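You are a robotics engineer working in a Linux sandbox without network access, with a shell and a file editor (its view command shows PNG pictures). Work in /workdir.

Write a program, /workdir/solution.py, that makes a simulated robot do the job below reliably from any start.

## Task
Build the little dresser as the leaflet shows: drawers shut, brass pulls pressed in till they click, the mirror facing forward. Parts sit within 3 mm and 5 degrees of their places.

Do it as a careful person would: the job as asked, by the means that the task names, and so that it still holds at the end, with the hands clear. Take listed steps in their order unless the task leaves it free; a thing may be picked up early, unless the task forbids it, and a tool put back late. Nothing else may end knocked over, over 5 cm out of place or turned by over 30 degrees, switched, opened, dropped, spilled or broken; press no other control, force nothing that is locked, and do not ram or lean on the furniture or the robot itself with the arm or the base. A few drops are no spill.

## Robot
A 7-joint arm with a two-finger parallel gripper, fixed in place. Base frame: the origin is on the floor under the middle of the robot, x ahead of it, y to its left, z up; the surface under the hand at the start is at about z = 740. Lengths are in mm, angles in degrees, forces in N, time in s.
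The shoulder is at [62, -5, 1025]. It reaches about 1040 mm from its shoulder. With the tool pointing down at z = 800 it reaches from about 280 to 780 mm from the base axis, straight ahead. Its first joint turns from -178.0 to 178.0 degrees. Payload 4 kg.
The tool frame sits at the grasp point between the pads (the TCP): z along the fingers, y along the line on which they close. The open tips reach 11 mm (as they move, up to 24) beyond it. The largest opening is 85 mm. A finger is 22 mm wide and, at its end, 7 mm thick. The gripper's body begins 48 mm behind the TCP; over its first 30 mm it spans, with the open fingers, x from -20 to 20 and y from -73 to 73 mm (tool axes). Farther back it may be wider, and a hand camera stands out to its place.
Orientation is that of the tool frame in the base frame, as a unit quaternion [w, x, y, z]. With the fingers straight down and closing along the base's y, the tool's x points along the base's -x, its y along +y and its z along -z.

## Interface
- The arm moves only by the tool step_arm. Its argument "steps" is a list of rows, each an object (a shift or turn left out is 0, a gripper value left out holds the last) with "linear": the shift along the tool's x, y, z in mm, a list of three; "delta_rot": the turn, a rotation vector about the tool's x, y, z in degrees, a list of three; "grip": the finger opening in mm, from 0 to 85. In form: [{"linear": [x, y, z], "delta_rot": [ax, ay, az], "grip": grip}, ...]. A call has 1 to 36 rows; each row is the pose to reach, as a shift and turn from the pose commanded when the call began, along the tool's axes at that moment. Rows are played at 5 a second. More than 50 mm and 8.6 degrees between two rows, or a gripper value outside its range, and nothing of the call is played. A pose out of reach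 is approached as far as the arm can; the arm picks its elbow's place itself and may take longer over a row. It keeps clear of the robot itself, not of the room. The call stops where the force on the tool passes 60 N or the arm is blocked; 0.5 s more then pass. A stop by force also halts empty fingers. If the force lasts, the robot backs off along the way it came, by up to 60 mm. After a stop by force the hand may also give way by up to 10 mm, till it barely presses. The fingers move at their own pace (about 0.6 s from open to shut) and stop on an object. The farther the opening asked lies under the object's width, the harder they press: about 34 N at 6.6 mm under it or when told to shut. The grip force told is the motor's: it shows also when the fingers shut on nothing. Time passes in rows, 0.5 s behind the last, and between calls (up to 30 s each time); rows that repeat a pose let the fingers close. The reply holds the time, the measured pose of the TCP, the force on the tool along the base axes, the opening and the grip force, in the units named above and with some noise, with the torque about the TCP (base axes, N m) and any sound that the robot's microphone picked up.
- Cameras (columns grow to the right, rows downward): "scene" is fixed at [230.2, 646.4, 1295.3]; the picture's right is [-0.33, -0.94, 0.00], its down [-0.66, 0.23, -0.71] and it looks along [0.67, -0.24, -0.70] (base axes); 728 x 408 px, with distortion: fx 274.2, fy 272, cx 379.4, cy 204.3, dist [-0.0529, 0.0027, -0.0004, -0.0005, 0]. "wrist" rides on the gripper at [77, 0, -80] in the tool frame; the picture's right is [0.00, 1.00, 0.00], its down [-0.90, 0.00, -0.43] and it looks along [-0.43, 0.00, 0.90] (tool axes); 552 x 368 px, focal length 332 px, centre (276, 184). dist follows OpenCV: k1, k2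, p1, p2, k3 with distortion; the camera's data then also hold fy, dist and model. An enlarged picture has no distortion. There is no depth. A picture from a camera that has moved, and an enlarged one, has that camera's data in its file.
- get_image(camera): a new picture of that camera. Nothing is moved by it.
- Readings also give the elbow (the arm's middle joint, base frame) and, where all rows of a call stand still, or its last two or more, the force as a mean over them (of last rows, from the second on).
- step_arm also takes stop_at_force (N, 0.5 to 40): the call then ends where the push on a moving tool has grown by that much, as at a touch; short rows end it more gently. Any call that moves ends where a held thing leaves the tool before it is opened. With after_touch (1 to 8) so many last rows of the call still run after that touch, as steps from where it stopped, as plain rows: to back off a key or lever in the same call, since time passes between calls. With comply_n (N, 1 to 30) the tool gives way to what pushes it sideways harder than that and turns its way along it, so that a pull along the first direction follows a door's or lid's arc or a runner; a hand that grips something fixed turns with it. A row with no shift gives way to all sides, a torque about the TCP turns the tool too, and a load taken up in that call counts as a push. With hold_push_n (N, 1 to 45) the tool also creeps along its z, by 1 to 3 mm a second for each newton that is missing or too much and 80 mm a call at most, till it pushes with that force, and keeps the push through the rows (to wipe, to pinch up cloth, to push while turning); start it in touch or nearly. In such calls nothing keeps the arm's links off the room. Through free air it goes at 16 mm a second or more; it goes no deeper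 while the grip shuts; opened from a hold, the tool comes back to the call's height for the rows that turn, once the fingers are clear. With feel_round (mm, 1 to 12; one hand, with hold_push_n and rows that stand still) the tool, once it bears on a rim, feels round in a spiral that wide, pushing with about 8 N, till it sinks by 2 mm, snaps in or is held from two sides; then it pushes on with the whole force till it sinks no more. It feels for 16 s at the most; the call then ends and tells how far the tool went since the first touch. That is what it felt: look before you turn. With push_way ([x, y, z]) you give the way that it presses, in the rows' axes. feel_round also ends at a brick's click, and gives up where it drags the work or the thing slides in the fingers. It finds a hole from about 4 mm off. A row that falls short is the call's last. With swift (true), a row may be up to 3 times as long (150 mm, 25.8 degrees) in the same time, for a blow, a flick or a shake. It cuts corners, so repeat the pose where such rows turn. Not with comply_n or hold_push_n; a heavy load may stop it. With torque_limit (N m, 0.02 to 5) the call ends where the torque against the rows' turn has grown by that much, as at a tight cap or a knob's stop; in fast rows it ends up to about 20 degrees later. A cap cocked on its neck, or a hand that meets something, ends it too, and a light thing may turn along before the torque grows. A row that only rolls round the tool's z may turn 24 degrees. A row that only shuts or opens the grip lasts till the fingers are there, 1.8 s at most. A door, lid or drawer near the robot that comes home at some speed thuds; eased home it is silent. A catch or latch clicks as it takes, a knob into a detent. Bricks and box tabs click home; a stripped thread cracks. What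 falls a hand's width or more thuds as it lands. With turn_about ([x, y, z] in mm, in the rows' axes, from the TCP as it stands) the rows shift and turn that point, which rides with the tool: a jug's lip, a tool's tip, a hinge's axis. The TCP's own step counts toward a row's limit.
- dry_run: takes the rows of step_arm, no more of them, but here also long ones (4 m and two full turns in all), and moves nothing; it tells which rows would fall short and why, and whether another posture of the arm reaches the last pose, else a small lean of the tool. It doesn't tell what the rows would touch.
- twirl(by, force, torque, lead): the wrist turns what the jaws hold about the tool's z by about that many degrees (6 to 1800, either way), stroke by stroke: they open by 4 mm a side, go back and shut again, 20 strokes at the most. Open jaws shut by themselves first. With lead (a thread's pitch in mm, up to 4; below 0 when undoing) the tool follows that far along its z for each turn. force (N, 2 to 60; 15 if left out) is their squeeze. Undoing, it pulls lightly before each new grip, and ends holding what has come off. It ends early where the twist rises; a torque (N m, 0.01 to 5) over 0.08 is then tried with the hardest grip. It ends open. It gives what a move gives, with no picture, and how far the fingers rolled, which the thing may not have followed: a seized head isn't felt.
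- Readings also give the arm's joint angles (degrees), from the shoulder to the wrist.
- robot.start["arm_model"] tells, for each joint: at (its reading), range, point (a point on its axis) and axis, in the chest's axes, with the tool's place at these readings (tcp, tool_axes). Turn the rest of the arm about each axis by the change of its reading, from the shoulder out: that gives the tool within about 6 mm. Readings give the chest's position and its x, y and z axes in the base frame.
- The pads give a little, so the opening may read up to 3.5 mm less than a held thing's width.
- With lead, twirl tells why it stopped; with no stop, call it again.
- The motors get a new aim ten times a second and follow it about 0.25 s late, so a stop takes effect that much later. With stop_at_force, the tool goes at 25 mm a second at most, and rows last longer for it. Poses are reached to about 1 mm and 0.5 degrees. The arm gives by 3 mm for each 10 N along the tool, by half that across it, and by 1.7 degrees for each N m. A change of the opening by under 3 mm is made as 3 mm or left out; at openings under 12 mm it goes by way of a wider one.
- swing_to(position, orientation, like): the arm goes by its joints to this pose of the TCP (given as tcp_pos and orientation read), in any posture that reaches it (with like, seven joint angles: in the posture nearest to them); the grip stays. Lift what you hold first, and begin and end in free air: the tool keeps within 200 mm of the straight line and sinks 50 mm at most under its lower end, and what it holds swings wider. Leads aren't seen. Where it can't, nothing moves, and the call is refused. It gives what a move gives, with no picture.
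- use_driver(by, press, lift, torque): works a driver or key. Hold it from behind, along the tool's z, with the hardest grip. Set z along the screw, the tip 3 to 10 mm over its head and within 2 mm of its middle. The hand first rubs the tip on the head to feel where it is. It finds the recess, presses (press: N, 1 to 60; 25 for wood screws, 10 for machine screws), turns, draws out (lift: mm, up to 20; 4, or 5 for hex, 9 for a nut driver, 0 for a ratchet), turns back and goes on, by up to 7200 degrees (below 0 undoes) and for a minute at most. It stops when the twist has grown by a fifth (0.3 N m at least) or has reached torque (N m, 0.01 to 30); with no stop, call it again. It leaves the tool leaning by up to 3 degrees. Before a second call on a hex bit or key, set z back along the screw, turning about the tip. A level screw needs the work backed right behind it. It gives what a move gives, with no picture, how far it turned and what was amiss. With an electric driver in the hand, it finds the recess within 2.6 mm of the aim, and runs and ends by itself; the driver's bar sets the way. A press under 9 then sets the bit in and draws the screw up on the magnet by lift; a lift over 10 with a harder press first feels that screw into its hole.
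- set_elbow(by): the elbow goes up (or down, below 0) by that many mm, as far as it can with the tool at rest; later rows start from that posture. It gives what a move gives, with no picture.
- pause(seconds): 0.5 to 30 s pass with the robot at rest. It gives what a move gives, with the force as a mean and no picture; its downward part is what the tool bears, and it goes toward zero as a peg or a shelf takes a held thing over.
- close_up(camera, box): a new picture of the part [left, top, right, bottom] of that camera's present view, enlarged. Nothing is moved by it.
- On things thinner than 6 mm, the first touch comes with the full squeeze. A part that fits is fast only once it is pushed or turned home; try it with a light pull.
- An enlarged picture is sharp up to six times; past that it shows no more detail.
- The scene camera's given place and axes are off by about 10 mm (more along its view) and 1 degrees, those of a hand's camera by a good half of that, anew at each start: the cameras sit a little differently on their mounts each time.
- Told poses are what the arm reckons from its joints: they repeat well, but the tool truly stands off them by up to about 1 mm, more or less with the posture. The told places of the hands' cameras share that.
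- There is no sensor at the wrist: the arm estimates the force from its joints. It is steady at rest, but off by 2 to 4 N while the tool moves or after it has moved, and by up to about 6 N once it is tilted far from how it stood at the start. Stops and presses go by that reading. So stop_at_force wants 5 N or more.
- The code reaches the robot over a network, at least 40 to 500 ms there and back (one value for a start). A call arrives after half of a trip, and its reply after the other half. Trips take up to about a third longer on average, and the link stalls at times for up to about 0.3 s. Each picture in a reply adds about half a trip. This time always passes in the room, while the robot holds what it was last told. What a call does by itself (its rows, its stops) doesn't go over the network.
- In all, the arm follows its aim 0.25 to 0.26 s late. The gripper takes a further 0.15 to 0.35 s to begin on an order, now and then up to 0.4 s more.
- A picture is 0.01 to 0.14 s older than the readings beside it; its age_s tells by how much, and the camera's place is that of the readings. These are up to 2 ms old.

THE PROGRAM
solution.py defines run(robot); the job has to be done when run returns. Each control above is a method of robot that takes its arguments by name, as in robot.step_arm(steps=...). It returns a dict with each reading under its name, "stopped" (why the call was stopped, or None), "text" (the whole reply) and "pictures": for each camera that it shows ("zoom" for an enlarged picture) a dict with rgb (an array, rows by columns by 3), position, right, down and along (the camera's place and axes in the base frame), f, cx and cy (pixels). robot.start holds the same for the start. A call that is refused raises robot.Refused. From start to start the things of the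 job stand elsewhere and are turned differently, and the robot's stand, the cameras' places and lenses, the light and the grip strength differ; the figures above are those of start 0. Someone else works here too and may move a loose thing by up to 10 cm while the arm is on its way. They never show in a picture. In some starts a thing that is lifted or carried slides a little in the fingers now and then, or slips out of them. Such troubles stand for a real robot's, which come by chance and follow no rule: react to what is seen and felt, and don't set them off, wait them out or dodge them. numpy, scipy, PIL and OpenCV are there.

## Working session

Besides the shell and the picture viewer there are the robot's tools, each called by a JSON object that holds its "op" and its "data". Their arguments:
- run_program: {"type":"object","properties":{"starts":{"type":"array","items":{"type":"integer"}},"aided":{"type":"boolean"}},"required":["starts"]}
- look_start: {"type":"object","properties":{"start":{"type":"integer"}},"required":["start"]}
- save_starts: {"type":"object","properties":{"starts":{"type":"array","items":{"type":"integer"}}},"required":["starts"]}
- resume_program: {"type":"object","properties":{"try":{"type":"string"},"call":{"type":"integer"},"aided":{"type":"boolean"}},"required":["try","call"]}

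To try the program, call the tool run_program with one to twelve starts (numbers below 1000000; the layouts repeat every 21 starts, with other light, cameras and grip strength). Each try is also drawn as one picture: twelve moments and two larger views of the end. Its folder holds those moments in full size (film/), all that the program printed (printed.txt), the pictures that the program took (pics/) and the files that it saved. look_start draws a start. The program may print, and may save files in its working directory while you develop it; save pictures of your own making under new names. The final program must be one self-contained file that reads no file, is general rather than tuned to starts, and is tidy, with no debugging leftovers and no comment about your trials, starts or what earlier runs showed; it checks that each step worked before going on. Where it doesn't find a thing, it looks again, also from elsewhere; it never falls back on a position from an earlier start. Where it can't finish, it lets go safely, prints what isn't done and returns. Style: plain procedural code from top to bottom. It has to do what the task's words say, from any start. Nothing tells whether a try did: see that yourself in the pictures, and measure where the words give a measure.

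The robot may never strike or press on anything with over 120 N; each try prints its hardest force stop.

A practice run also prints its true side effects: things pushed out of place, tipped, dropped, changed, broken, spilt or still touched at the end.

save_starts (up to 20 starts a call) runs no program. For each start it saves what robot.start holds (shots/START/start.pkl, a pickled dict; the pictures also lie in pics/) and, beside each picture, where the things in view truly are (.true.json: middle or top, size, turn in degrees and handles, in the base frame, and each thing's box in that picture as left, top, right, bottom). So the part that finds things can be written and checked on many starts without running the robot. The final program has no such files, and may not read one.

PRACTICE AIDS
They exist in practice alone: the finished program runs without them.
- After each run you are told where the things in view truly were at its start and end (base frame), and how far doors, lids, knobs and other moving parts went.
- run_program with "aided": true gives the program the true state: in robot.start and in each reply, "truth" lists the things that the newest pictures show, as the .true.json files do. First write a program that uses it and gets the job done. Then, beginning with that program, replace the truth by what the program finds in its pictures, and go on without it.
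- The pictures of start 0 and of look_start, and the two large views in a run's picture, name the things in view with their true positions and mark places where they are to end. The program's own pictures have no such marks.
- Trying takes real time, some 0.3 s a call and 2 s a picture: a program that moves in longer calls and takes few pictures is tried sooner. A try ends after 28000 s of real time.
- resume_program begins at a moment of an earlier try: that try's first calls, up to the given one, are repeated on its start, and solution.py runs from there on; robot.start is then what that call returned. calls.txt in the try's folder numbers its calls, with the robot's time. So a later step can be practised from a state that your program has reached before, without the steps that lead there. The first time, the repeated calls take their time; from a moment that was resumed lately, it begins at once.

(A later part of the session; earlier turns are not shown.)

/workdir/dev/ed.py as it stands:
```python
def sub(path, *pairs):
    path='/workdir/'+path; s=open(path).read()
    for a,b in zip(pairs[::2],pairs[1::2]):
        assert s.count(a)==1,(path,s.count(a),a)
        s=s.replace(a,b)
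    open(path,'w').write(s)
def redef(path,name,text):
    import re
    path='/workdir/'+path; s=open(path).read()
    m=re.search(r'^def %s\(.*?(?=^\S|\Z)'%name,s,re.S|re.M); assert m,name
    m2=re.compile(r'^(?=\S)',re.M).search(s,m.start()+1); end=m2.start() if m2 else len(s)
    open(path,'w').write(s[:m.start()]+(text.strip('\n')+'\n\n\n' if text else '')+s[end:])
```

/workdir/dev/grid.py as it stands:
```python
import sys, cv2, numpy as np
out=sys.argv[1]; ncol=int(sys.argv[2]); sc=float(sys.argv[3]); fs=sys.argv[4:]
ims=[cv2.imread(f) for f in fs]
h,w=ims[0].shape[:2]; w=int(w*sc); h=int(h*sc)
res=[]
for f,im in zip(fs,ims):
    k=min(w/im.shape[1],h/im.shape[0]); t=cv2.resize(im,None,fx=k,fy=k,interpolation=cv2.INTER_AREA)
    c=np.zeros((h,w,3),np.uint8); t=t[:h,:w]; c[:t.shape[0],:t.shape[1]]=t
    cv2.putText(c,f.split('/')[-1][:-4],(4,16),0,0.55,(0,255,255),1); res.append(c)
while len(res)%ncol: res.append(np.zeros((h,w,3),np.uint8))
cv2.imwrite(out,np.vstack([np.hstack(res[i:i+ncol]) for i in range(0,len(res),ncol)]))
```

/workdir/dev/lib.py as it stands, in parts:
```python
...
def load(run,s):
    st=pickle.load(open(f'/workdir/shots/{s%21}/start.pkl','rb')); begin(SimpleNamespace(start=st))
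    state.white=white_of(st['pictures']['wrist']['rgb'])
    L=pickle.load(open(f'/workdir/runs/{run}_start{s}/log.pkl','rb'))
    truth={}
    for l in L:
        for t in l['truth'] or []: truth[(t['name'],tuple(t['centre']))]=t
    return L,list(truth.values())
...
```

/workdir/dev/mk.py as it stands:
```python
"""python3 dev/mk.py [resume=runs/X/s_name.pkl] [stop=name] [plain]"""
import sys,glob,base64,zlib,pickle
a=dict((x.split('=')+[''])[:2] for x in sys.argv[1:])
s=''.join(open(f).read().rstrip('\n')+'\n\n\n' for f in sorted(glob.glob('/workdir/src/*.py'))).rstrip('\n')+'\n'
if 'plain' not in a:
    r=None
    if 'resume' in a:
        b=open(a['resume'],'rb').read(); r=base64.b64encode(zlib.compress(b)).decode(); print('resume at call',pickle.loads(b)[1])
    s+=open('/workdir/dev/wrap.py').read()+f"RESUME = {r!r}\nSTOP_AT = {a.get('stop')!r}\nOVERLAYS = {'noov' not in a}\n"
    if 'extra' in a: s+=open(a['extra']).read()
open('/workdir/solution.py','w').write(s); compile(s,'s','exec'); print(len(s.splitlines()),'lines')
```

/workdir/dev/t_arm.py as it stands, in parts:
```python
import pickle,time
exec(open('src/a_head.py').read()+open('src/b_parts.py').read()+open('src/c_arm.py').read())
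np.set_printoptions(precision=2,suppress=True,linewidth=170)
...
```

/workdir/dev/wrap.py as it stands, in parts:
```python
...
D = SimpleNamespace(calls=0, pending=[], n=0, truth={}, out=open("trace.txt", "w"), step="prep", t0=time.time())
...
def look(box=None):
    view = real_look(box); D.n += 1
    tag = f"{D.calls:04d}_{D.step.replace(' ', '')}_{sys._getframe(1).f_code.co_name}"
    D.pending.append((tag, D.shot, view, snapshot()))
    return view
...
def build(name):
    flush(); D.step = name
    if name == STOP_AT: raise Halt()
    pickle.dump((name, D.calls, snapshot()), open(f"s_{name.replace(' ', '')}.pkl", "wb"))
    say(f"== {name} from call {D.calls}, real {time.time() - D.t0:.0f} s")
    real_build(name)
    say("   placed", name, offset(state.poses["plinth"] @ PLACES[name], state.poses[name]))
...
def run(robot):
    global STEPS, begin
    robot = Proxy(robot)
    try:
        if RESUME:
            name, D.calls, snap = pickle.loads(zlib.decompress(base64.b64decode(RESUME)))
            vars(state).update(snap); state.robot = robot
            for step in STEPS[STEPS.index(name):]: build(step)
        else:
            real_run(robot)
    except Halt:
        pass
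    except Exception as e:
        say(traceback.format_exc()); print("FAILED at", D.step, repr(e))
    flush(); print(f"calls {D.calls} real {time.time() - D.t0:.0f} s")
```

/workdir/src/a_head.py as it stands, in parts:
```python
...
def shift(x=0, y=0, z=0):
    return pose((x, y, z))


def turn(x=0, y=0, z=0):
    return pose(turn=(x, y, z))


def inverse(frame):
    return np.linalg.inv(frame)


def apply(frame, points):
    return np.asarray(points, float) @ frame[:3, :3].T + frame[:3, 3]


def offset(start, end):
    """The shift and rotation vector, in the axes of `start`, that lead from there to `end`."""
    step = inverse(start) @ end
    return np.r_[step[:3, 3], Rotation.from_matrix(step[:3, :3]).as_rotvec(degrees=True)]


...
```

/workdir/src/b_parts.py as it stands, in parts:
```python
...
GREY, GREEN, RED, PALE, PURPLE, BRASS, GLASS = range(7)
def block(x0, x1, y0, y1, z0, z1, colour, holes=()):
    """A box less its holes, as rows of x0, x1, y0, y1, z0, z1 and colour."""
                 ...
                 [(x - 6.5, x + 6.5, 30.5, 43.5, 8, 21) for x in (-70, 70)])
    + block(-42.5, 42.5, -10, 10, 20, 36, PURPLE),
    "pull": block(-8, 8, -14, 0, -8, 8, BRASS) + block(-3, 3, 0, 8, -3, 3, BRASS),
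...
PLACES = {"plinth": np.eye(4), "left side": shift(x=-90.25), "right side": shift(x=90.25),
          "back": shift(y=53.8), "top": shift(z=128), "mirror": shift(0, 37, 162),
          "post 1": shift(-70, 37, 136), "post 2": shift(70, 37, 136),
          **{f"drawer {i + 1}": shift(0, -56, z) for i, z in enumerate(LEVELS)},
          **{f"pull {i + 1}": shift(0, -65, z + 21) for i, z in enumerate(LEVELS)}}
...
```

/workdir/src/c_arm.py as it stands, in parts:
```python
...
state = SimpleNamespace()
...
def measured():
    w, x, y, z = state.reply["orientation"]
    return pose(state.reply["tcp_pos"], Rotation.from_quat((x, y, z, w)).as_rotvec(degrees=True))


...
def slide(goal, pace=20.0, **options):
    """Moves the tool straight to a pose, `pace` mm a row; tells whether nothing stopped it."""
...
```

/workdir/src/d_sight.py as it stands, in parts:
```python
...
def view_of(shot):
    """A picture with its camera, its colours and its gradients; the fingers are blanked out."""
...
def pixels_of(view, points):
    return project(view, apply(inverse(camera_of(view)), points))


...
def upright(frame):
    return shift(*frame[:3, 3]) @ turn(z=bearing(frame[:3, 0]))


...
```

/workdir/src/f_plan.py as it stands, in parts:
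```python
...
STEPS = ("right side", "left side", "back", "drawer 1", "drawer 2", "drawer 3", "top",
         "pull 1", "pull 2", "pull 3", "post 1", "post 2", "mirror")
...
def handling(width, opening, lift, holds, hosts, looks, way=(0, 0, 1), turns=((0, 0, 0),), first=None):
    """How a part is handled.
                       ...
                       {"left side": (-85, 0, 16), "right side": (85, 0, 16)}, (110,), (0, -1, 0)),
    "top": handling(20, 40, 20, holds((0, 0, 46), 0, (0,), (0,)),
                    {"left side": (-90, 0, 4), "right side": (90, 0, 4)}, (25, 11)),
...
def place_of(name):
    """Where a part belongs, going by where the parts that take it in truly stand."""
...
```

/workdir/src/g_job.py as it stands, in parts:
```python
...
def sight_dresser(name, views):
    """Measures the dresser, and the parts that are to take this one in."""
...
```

View /workdir/dev/g1.png

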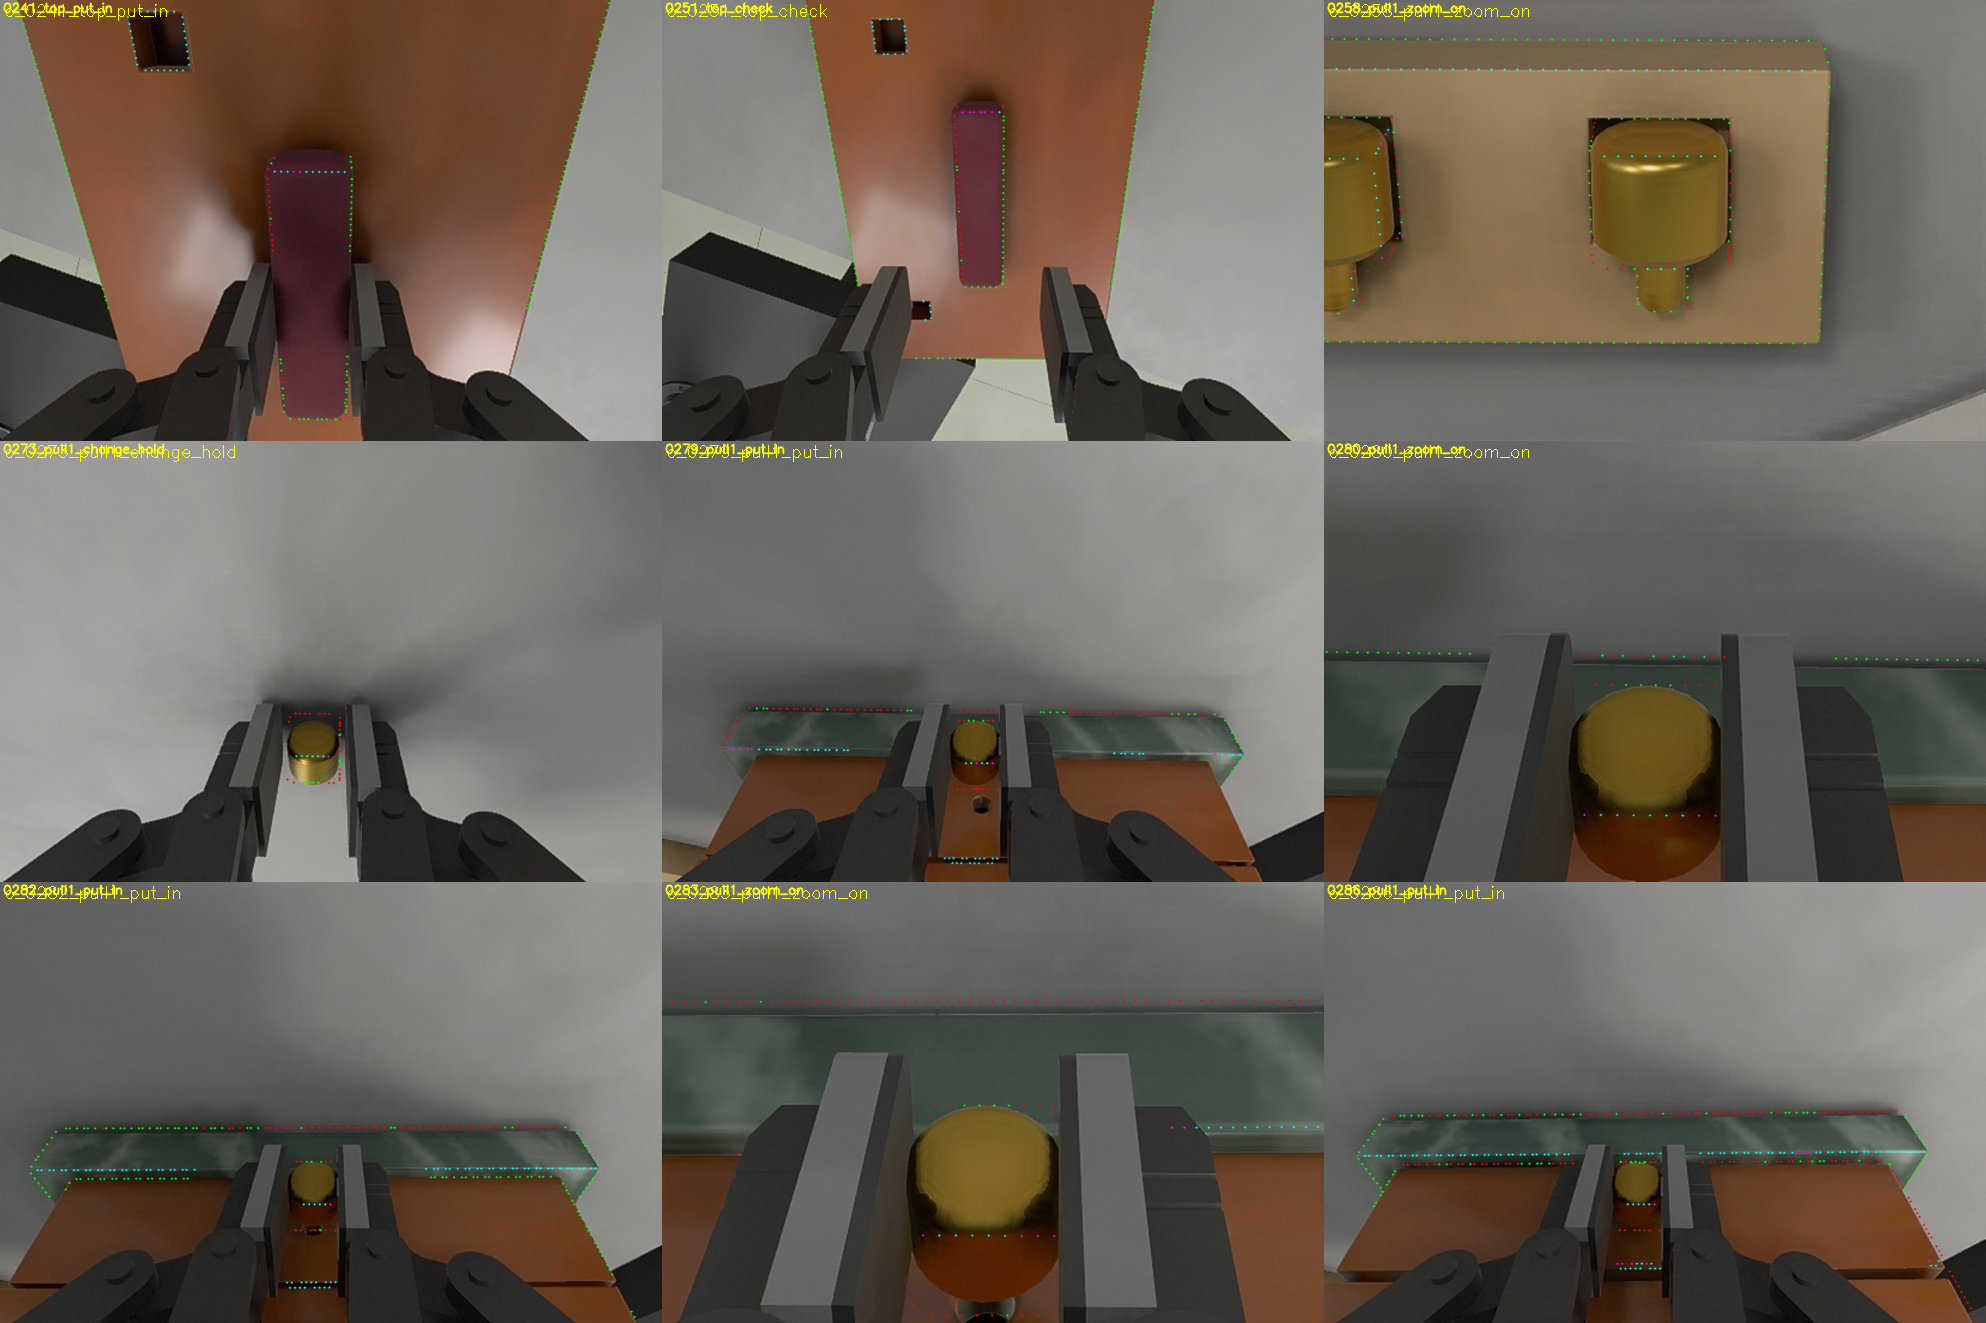

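```bash
cd /workdir && python3 - <<'E'
exec(open('/workdir/dev/ed.py').read())
sub('dev/mk.py',"""        b=open(a['resume'],'rb').read(); r=""","""        b=open(a['resume'],'rb').read()
        if '/v_' in a['resume']:
            import numpy; v=pickle.loads(b); b=pickle.dumps((None,int(a['resume'].split('/v_')[1][:4]),v[a.get('when','before')]))
        r=""")
sub('dev/wrap.py',"""            for step in STEPS[STEPS.index(name):]: build(step)
""","""            if name is None:
                D.step = "x"; experiment()
            else:
                for step in STEPS[STEPS.index(name):]: build(step)
""")
sub('src/f_plan.py','handling(20, 40, 20','handling(22, 40, 20')
sub('src/b_parts.py','block(-42.5, 42.5, -10, 10, 20, 36, PURPLE)','block(-43, 43, -11, 11, 20, 36, PURPLE)')
E
cat > dev/x1.py <<'E'
def experiment():
    name = "pull 1"
    v = look()
    place = upright(state.poses["plinth"]) @ PLACES[name]
    hole = pixels_of(v, place[:3, 3])
    look(box=[hole[0] - 46, hole[1] - 31, hole[0] + 46, hole[1] + 31])
    c = pixels_of(v, state.poses[name][:3, 3])
    look(box=[c[0] - 60, c[1] - 50, c[0] + 60, c[1] + 30])
    sight_dresser(name, [v])
    place = place_of(name)
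    tool = lambda out, dz=0: place @ shift(0, -out, dz) @ inverse(state.taken)
    slide(tool(11)); look(); slide(tool(11)); look()
    for out in np.arange(10, -12, -1.5):
        slide(tool(out, -0.3 * max(7 - out, 0)), 2)
        r = state.reply
        m = offset(place, measured() @ state.taken)
        f = np.array(r.get("mean force", r["wrist_force"])) @ place[:3, :3]
        print(out, m, f, r["stopped"], [k for k in r if "sound" in k or "heard" in k])
        if np.linalg.norm(f) > 30 or "click" in r["text"]: break
    print(r["text"])
    look()
    state.robot.close_up(camera="scene", box=[400, 150, 640, 330])
E
python3 dev/mk.py resume=runs/013_start5/v_0279_pull1_put_in.pkl extra=dev/x1.py
```

```text
resume at call 279
1450 lines
```

{"op": "resume_program", "data": {"try": "013_start5", "call": 279, "aided": true}}

```text
start 5: the program ran to its end; ended at 688 s after 24 calls; force stops 0; side effects: dc drawer0 is still touched; dc knob0 is still touched; dc top is still touched; picture: runs/014_start5/film.png
truly, at the start (base frame, mm): dresser plinth middle [432.0, -27.0, 751.0], turned 25.0 degrees; left dresser side middle [567.0, 210.0, 821.0], turned -95.0 degrees; right dresser side middle [563.0, 153.0, 821.0], turned -95.0 degrees; back panel middle [571.0, 281.0, 810.0], turned -5.0 degrees; little drawer middle [318.0, -283.0, 760.0], turned -89.0 degrees; little drawer middle [479.0, -275.0, 760.0], turned -97.0 degrees; little drawer middle [465.0, -477.0, 760.0], turned 172.0 degrees; dresser top middle [345.0, 332.0, 758.0], turned 79.0 degrees; mirror post middle [670.0, -283.0, 793.0], turned -60.0 degrees; mirror post middle [695.0, -326.0, 793.0], turned -60.0 degrees; framed mirror middle [576.0, 341.0,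 796.0], turned -5.0 degrees; brass pull middle [695.0, -117.0, 755.0], turned -114.0 degrees; brass pull middle [662.0, -190.0, 755.0], turned -114.0 degrees; panel rack middle [568.0, 245.0, 750.0], turned -95.0 degrees; knob holder middle [679.0, -154.0, 746.0], turned -114.0 degrees; dresser leaflet middle [835.0, -98.0, 873.0], turned -90.0 degrees
truly, at the end (base frame, mm): dresser plinth middle [430.0, -22.0, 751.0], turned 25.0 degrees; left dresser side middle [347.0, -51.0, 827.0], turned 25.0 degrees; right dresser side middle [504.0, 22.0, 827.0], turned 25.0 degrees; back panel middle [404.0, 31.0, 825.0], turned 25.0 degrees; little drawer middle [432.0, -29.0, 785.0], turned 25.0 degrees; little drawer middle [433.0, -28.0, 829.0], turned 25.0 degrees; dresser top middle [424.0, -11.0, 912.0], turned 25.0 degrees; mirror post middle [670.0, -283.0, 793.0], turned -60.0 degrees; mirror post middle [695.0, -326.0, 793.0], turned -60.0 degrees; framed mirror middle [576.0, 341.0, 796.0], turned -5.0 degrees; brass pull middle [459.0, -87.0, 786.0], turned 24.0 degrees; knob holder middle [679.0, -154.0, 746.0], turned -114.0 degrees; post holder middle [683.0, -304.0, 748.0], turned -60.0 degrees; dresser leaflet middle [835.0, -98.0, 873.0], turned -90.0 degrees; panel rack middle [568.0, 245.0, 750.0], turned -95.0 degrees
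10.0 [  0.27 -10.11   0.55   0.28   0.06  -0.24] [ 1.72 -4.3  -1.22] None []
8.5 [ 0.53 -9.22  1.08  0.37  0.12 -0.24] [ 3.1  -5.62 -1.24] None []
7.0 [ 0.58 -8.94  1.25  0.28  0.06 -0.24] [ 3.29 -7.67 -0.27] None []
5.5 [ 0.49 -8.89  1.25  0.28  0.06 -0.24] [ 3.58 -9.37  0.64] None []
4.0 [ 0.55 -8.84  1.42  0.18  0.   -0.25] [  2.74 -11.03   1.02] None []
2.5 [ 0.54 -8.85  1.41  0.15 -0.19 -0.02] [  3.6  -12.44   2.63] None []
1.0 [ 0.46 -8.36  2.01  0.14 -0.18 -0.12] [  3.97 -14.83   2.53] None []
-0.5 [ 0.46 -8.29  1.95 -0.05 -0.3  -0.14] [  2.88 -16.61   3.49] None []
-2.0 [ 0.41 -8.16  2.25 -0.05 -0.3  -0.14] [  3.44 -17.84   3.61] None []
-3.5 [ 0.46 -8.13  2.3  -0.21 -0.26 -0.23] [  2.88 -20.71   4.84] None []
-5.0 [ 0.37 -8.02  2.43 -0.4  -0.38 -0.24] [  3.07 -21.33   4.08] None []
-6.5 [ 0.36 -6.72  1.6  -0.51 -0.43 -0.35] [  2.68 -20.03   4.82] None []
-8.0 [ 0.92 -5.22  0.6  -0.51 -0.43 -0.35] [  1.82 -20.81   4.96] None []
-9.5 [ 0.77 -3.42  0.47 -0.6  -0.49 -0.36] [  2.93 -20.71   5.1 ] None []
-11.0 [ 0.25 -0.04 -0.35 -0.35 -0.46 -0.35] [  3.12 -19.09   5.25] None []
time: 687.5
tcp_pos: [466.3, -102.8, 803.7]
orientation: [-0.078, 0.83, -0.542, -0.112]
wrist_force: [8.7, -15.3, 4.9]
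mean force: [10.61, -16.17, 5.25]
ft_torque: [0.29, 0.57, 0.12]
gripper_width: 15.9
grip_force: 30.0
joint angles: [-21.9, 40.5, 0.9, 100.0, -14.9, 51.6, -33.0]
elbow: [312.0, -107.1, 1343.9]
joints allow a turn about the tool's z of: [180.0, -280.0]
chest position: [0.1, -0.4, 1024.8]
chest axes: [[1.0, 0.0, -0.0001], [0.0, 1.0, 0.0004], [0.0001, -0.0004, 1.0]]
calls 303 real 698 s
```

```bash
cd /workdir/runs/014_start5; ls o_* pics | tr '\n' ' '; python3 ../../dev/grid.py ../../dev/g1.png 3 0.6 o_0281* o_0282* o_0286* o_0302*; python3 ../../dev/grid.py ../../dev/g2.png 2 1.3 pics/*303*.png film/11*
```

```text
o_0280_x_experiment.jpg o_0281_x_experiment.jpg o_0282_x_experiment.jpg o_0284_x_experiment.jpg o_0286_x_experiment.jpg o_0302_x_experiment.jpg  pics: 322_wrist.json 322_wrist.png 323_wrist.json 323_wrist.png 324_zoom.json 324_zoom.png 325_zoom.json 325_zoom.png 327_wrist.json 327_wrist.png 329_wrist.json 329_wrist.png 345_wrist.json 345_wrist.png 346_zoom.json 346_zoom.png [ WARN:0@0.006] global loadsave.cpp:275 findDecoder imread_('pics/*303*.png'): can't open/read file: check file path/integrity
Traceback (most recent call last):
  File "/workdir/runs/014_start5/../../dev/grid.py", line 4, in <module>
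    h,w=ims[0].shape[:2]; w=int(w*sc); h=int(h*sc)
        ^^^^^^^^^^^^
AttributeError: 'NoneType' object has no attribute 'shape'
```

View /workdir/dev/g1.png

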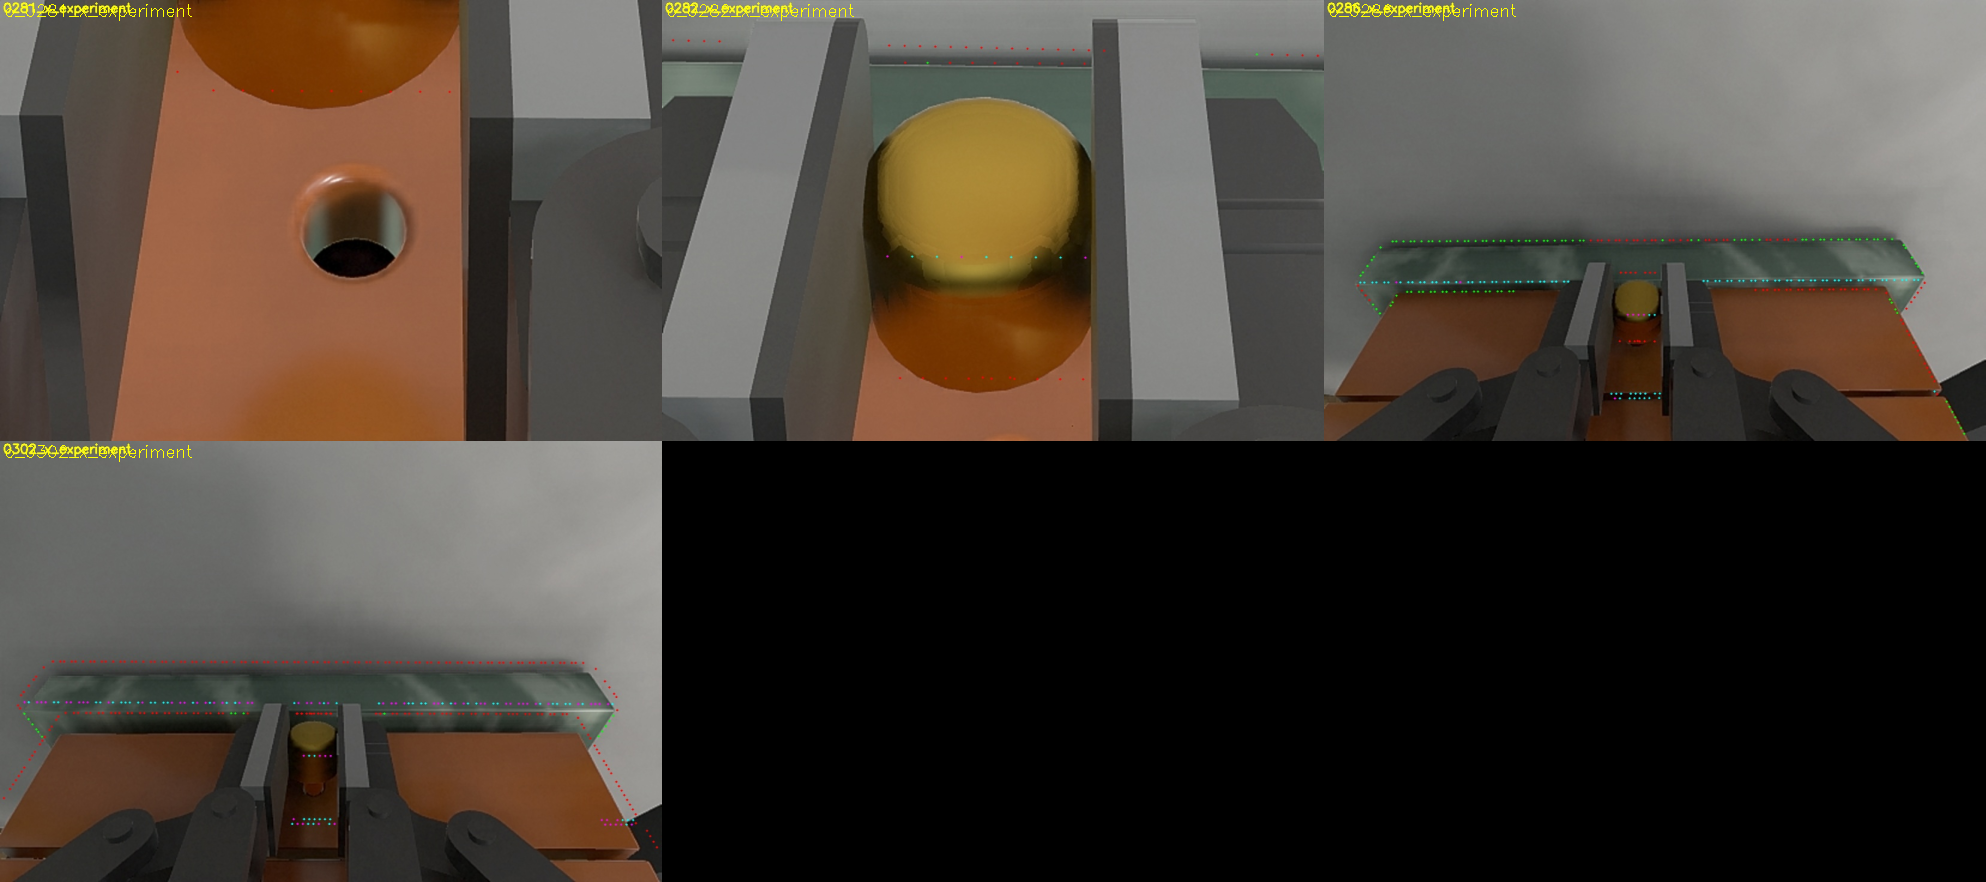

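```bash
cd /workdir && cat > dev/t_p.py <<'E'
exec(open('/workdir/dev/lib.py').read())
def loadv(f,when='before'):
    v=pickle.load(open(f,'rb')); vars(state).update(v[when]); return view_of(v['shot']),v['shot'].get('truth') or []
if __name__=='__main__':
  for f in sorted(glob.glob('/workdir/runs/013_start5/v_02[678]*pull*')+glob.glob('/workdir/runs/014_start5/v_*')):
    if 'zoom' in f: continue
    v,T=loadv(f); P=shift(432,-27,762)@turn(z=25)
    tool=inverse(P)@v.tool
    out=f"{f[-26:-12]} tcp {tool[:3,3]} pred {(tool@state.taken)[:3,3]-(0,3,0)}"
    for n in ('brass pull','little drawer','dresser plinth'):
        ts=[t for t in T if t['name']==n]
        if ts:
            t=min(ts,key=lambda t:np.linalg.norm(t['centre']-v.tool[:3,3]+(0,0,30))); out+=f" | {apply(inverse(P),t['centre'])} t{t['tilt']} {t['foot_top_z']}"
    print(out)
E
python3 dev/t_p.py; cd runs/014_start5;  python3 ../../dev/grid.py ../../dev/g2.png 2 1.3 pics/346*.png film/11*
```

```text
0266_pull1_cha tcp [-155.88 -413.55   38.9 ] pred [-158.72 -422.53   16.37] | [-157.73 -416.35   16.  ] t89 [769.0, 786.0] | [-0.18 -9.85 20.  ] t90 [762.0, 802.0] | [  0.   0. -11.] t0 [740.0, 762.0]
0271_pull1_cha tcp [-155.48 -413.49    6.65] pred [-158.25 -422.68  -15.83] | [-158.16 -417.25  -14.  ] t90 [740.0, 756.0] | [-0.18 -9.85 20.  ] t90 [762.0, 802.0] | [  0.   0. -11.] t0 [740.0, 762.0]
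0273_pull1_cha tcp [-150.37 -403.39    5.19] pred [-155.82 -417.83  -14.58] | [-158.16 -417.25  -14.  ] t90 [740.0, 756.0] | [-0.18 -9.85 20.  ] t90 [762.0, 802.0] | [  0.   0. -11.] t0 [740.0, 762.0]
t5/v_0279_pull tcp [   2.27 -113.5    42.43] pred [  2.05 -97.95  22.76] | [  1.3 -96.6  23. ] t90 [777.0, 793.0] | [-0.18 -9.85 20.  ] t90 [762.0, 802.0] | [  0.   0. -11.] t0 [740.0, 762.0]
t5/v_0282_pull tcp [ -0.18 -96.58  40.44] pred [ -0.24 -81.08  20.72] | [ -0.94 -80.11  21.  ] t90 [775.0, 791.0] | [-0.18 -9.85 20.  ] t90 [762.0, 802.0] | [  0.   0. -11.] t0 [740.0, 762.0]
t5/v_0286_pull tcp [ -0.01 -91.74  44.15] pred [  0.26 -76.3   24.37] | [ -0.64 -74.73  25.  ] t90 [779.0, 795.0] | [-0.24 -7.61 21.  ] t89 [762.0, 804.0] | [  0.   0. -11.] t0 [740.0, 762.0]
t5/v_0280_x_ex tcp [   2.25 -113.81   42.24] pred [  2.02 -98.25  22.58] | [  1.3 -96.6  23. ] t90 [777.0, 793.0] | [-0.18 -9.85 20.  ] t90 [762.0, 802.0] | [  0.   0. -11.] t0 [740.0, 762.0]
t5/v_0281_x_ex tcp [   2.25 -113.81   42.24] pred [  2.02 -98.25  22.58] | [  1.3 -96.6  23. ] t90 [777.0, 793.0] | [-0.18 -9.85 20.  ] t90 [762.0, 802.0] | [  0.   0. -11.] t0 [740.0, 762.0]
t5/v_0282_x_ex tcp [   2.24 -113.81   42.24] pred [  2.01 -98.25  22.58] | [  1.3 -96.6  23. ] t90 [777.0, 793.0] | [-0.18 -9.85 20.  ] t90 [762.0, 802.0] | [  0.   0. -11.] t0 [740.0, 762.0]
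t5/v_0284_x_ex tcp [ -0.67 -94.87  41.59] pred [ -0.4  -79.28  21.96] | [ -1.   -77.87  22.  ] t90 [776.0, 793.0] | [-0.18 -9.85 20.  ] t90 [762.0, 802.0] | [  0.   0. -11.] t0 [740.0, 762.0]
t5/v_0286_x_ex tcp [ -1.08 -94.87  41.78] pred [ -0.74 -79.3   22.13] | [ -1.   -77.87  23.  ] t90 [776.0, 793.0] | [-0.18 -9.85 20.  ] t90 [762.0, 802.0] | [  0.   0. -11.] t0 [740.0, 762.0]
t5/v_0302_x_ex tcp [ -1.07 -82.68  40.78] pred [ -0.54 -67.26  20.99] | [ -0.83 -68.02  24.  ] t110 [775.0, 798.0] | [-0.36 -3.14 23.  ] t87 [762.0, 808.0] | [ -0.12   4.47 -11.  ] t0 [740.0, 762.0]
```

View /workdir/dev/g2.png

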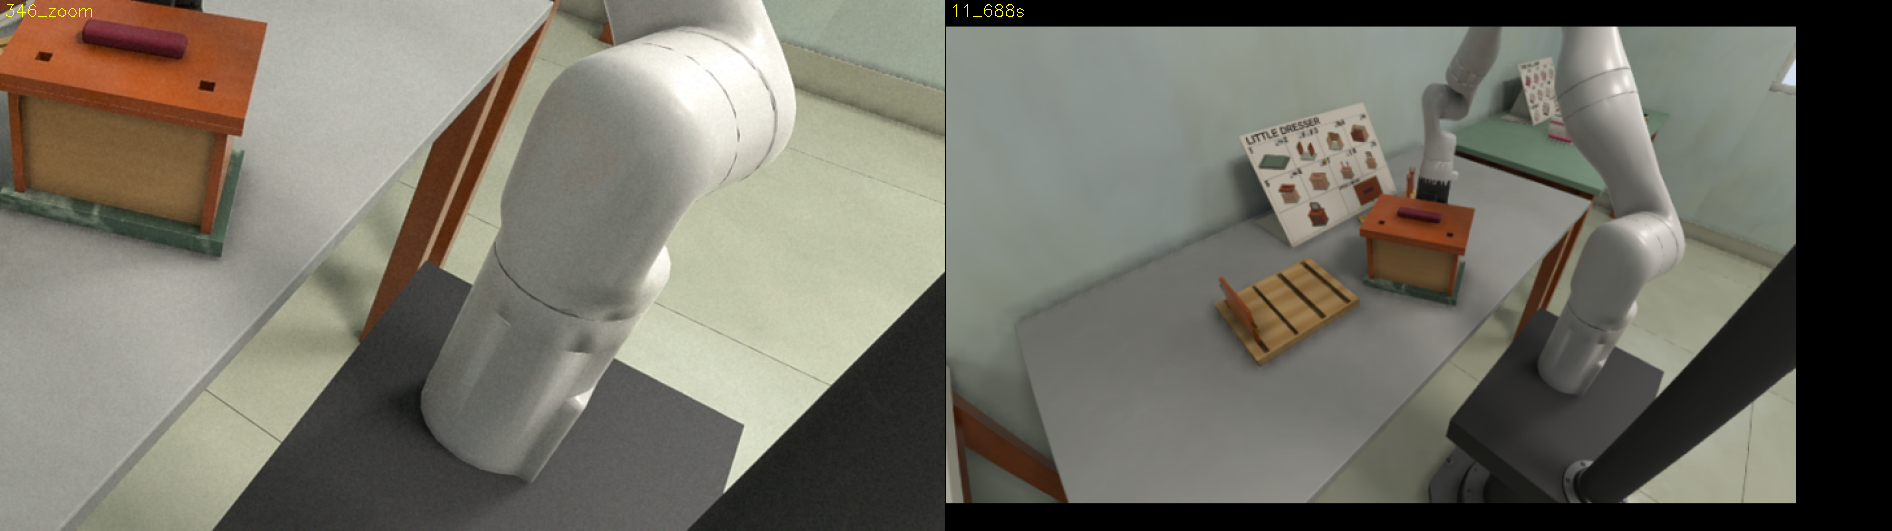

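```bash
cd /workdir && cat > dev/t_p2.py <<'E'
__name__='x'; exec(open('/workdir/dev/t_p.py').read())
P=shift(432,-27,762)@turn(z=25.2)
v,_=loadv('runs/014_start5/v_0280_x_experiment.pkl'); z,_=loadv('runs/014_start5/v_0281_x_experiment.pkl'); z2,_=loadv('runs/014_start5/v_0282_x_experiment.pkl')
def rect(v,y,x0,x1,z0,z1,k):
    X,Z=np.meshgrid(np.arange(x0,x1,1/k),np.arange(z1,z0,-1/k))
    px=pixels_of(v,apply(P,np.stack([X,X*0+y,Z],2))).astype(np.float32)
    im=cv2.remap(v.rgb[:,:,::-1],px,None,cv2.INTER_CUBIC); im=(255*(im/255.)**.7).astype(np.uint8)
    st=2 if k>15 else 10
    for x in range(x0,x1,st): cv2.line(im,(int((x-x0)*k),0),(int((x-x0)*k),12),(0,255,0)); cv2.putText(im,str(x),(int((x-x0)*k),24),0,.4,(0,255,0))
    for q in range(z0,z1,2 if k>15 else 5): cv2.line(im,(0,int((z1-q)*k)),(im.shape[1] if q%20==0 else 14,int((z1-q)*k)),(0,255,0)); cv2.putText(im,str(q),(16,int((z1-q)*k)),0,.4,(0,255,0))
    return im
a=rect(v,-65,-100,100,-10,50,8); b=rect(z,-65,-10,10,10,30,24); c=rect(z2,-65,-10,10,10,30,24)
cv2.imwrite('dev/g1.png',np.hstack([a,b]))
E
python3 dev/t_p2.py
```

```text
(no output)
```

View /workdir/dev/g1.png

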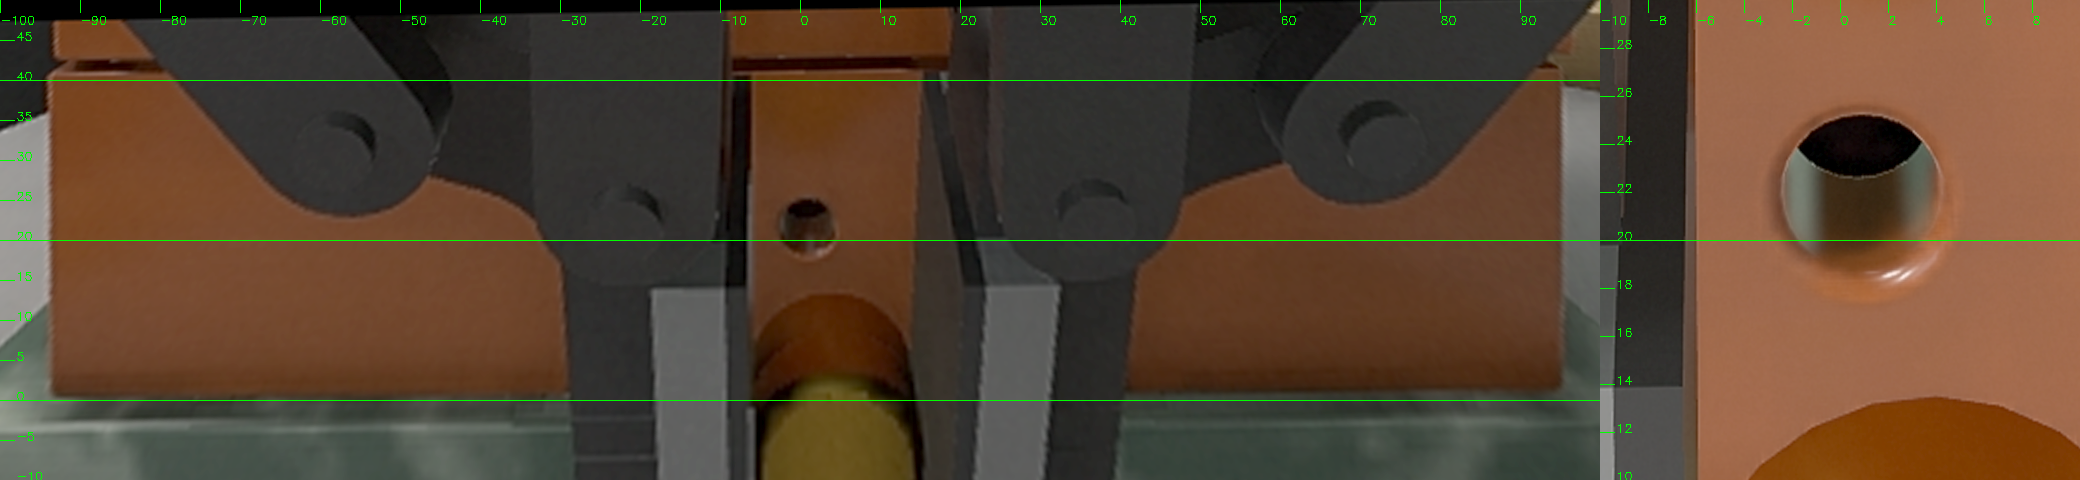

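```bash
cd /workdir && cat > dev/x1.py <<'E'
def experiment():
    name = "pull 1"
    v = look()
    place = shift(432, -27, 762) @ turn(z=25.2) @ shift(0.3, -65.8, 19.8)
    tool = lambda out, dz=0: place @ shift(0, -out, dz) @ inverse(state.taken)
    slide(tool(12)); look(); slide(tool(12)); look()
    for out in np.arange(10, -16, -1.5):
        slide(tool(out), 2)
        r = state.reply
        m = offset(place, measured() @ state.taken)
        f = np.array(r.get("mean force", r["wrist_force"])) @ place[:3, :3]
        print(out, m[:3], f, r["stopped"] or "")
        if np.linalg.norm(f) > 22 or "click" in r["text"]: break
    print(r["text"][:200], list(r))
    look()
    for t in D.truth:
        if t["name"] in ("brass pull", "little drawer"): print(apply(inverse(place), t["centre"]), t["tilt"])
E
python3 dev/mk.py resume=runs/013_start5/v_0279_pull1_put_in.pkl extra=dev/x1.py
```

```text
resume at call 279
1445 lines
```

{"op": "resume_program", "data": {"try": "013_start5", "call": 279, "aided": true}}

```text
start 5: the program ran to its end; ended at 691 s after 24 calls; force stops 0; side effects: dc knob0 is still touched; dc top is still touched; picture: runs/015_start5/film.png
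truly, at the start (base frame, mm): dresser plinth middle [432.0, -27.0, 751.0], turned 25.0 degrees; left dresser side middle [567.0, 210.0, 821.0], turned -95.0 degrees; right dresser side middle [563.0, 153.0, 821.0], turned -95.0 degrees; back panel middle [571.0, 281.0, 810.0], turned -5.0 degrees; little drawer middle [318.0, -283.0, 760.0], turned -89.0 degrees; little drawer middle [479.0, -275.0, 760.0], turned -97.0 degrees; little drawer middle [465.0, -477.0, 760.0], turned 172.0 degrees; dresser top middle [345.0, 332.0, 758.0], turned 79.0 degrees; mirror post middle [670.0, -283.0, 793.0], turned -60.0 degrees; mirror post middle [695.0, -326.0, 793.0], turned -60.0 degrees; framed mirror middle [576.0, 341.0, 796.0], turned -5.0 degrees; brass pull middle [695.0, -117.0, 755.0], turned -114.0 degrees; brass pull middle [662.0, -190.0, 755.0], turned -114.0 degrees; panel rack middle [568.0, 245.0, 750.0], turned -95.0 degrees; knob holder middle [679.0, -154.0, 746.0], turned -114.0 degrees; dresser leaflet middle [835.0, -98.0, 873.0], turned -90.0 degrees
truly, at the end (base frame, mm): dresser plinth middle [432.0, -26.0, 751.0], turned 25.0 degrees; left dresser side middle [349.0, -55.0, 827.0], turned 25.0 degrees; right dresser side middle [506.0, 19.0, 827.0], turned 25.0 degrees; back panel middle [406.0, 27.0, 825.0], turned 25.0 degrees; little drawer middle [435.0, -33.0, 785.0], turned 25.0 degrees; little drawer middle [434.0, -30.0, 830.0], turned 25.0 degrees; dresser top middle [426.0, -14.0, 912.0], turned 25.0 degrees; mirror post middle [670.0, -283.0, 793.0], turned -60.0 degrees; mirror post middle [695.0, -326.0, 793.0], turned -60.0 degrees; framed mirror middle [576.0, 341.0, 796.0], turned -5.0 degrees; brass pull middle [460.0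, -87.0, 788.0], turned 25.0 degrees; knob holder middle [679.0, -154.0, 746.0], turned -114.0 degrees; post holder middle [683.0, -304.0, 748.0], turned -60.0 degrees; dresser leaflet middle [835.0, -98.0, 873.0], turned -90.0 degrees; panel rack middle [568.0, 245.0, 750.0], turned -95.0 degrees
10.0 [  0.29 -10.47  -0.03] [ 2.12 -2.62 -1.82] 
8.5 [ 0.38 -9.34  0.12] [ 1.89 -3.87 -1.85] 
7.0 [ 0.44 -8.43  0.98] [ 1.79 -4.65 -1.4 ] 
5.5 [ 0.48 -7.39  1.33] [ 1.62 -7.27 -0.6 ] 
4.0 [ 0.41 -6.66  1.45] [ 1.79 -7.12 -0.46] 
2.5 [ 0.02 -6.14  2.24] [ 1.39 -6.92  0.55] 
1.0 [ 0.79 -4.62  2.75] [ 1.5  -8.5   2.81] 
-0.5 [ 0.64 -3.59  2.8 ] [ 1.32 -9.22  3.65] 
-2.0 [ 0.44 -2.39  3.5 ] [ 1.8  -8.65  3.83] 
-3.5 [ 0.32 -1.22  3.9 ] [ 2.44 -9.03  3.92] 
-5.0 [ 0.3  -0.33  3.6 ] [ 1.5  -8.94  4.39] 
-6.5 [0.54 0.88 4.  ] [ 1.12 -9.77  5.33] 
-8.0 [0.57 0.99 4.09] [  0.97 -11.99   5.28] 
-9.5 [0.41 1.04 4.26] [  1.27 -13.52   5.81] 
-11.0 [0.31 1.15 4.53] [  0.32 -15.13   6.09] 
-12.5 [0.31 1.2  4.75] [  0.38 -16.74   6.04] 
-14.0 [0.42 1.35 5.12] [ -0.1  -18.98   6.9 ] 
-15.5 [0.71 1.89 5.83] [  1.15 -20.1    6.61] 
time: 690.9
tcp_pos: [467.8, -101.3, 807.3]
orientation: [-0.079, 0.835, -0.532, -0.116]
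wrist_force: [9.5, -17.5, 6.8]
mean force: [9.6, -17.7, 6.61]
ft_torque: [0.5, 0.61, 0.05]
gripper_width: 15.9
 ['stopped', 'text', 'time', 'tcp_pos', 'orientation', 'wrist_force', 'mean force', 'ft_torque', 'gripper_width', 'grip_force', 'joint angles', 'elbow', "joints allow a turn about the tool's z of", 'chest position', 'chest axes', 'truth', 'pictures']
[-0.14 59.09  3.2 ] 87
[ 0.23 62.23 48.2 ] 85
[-0.51 -0.41  6.2 ] 89
calls 303 real 62 s
```

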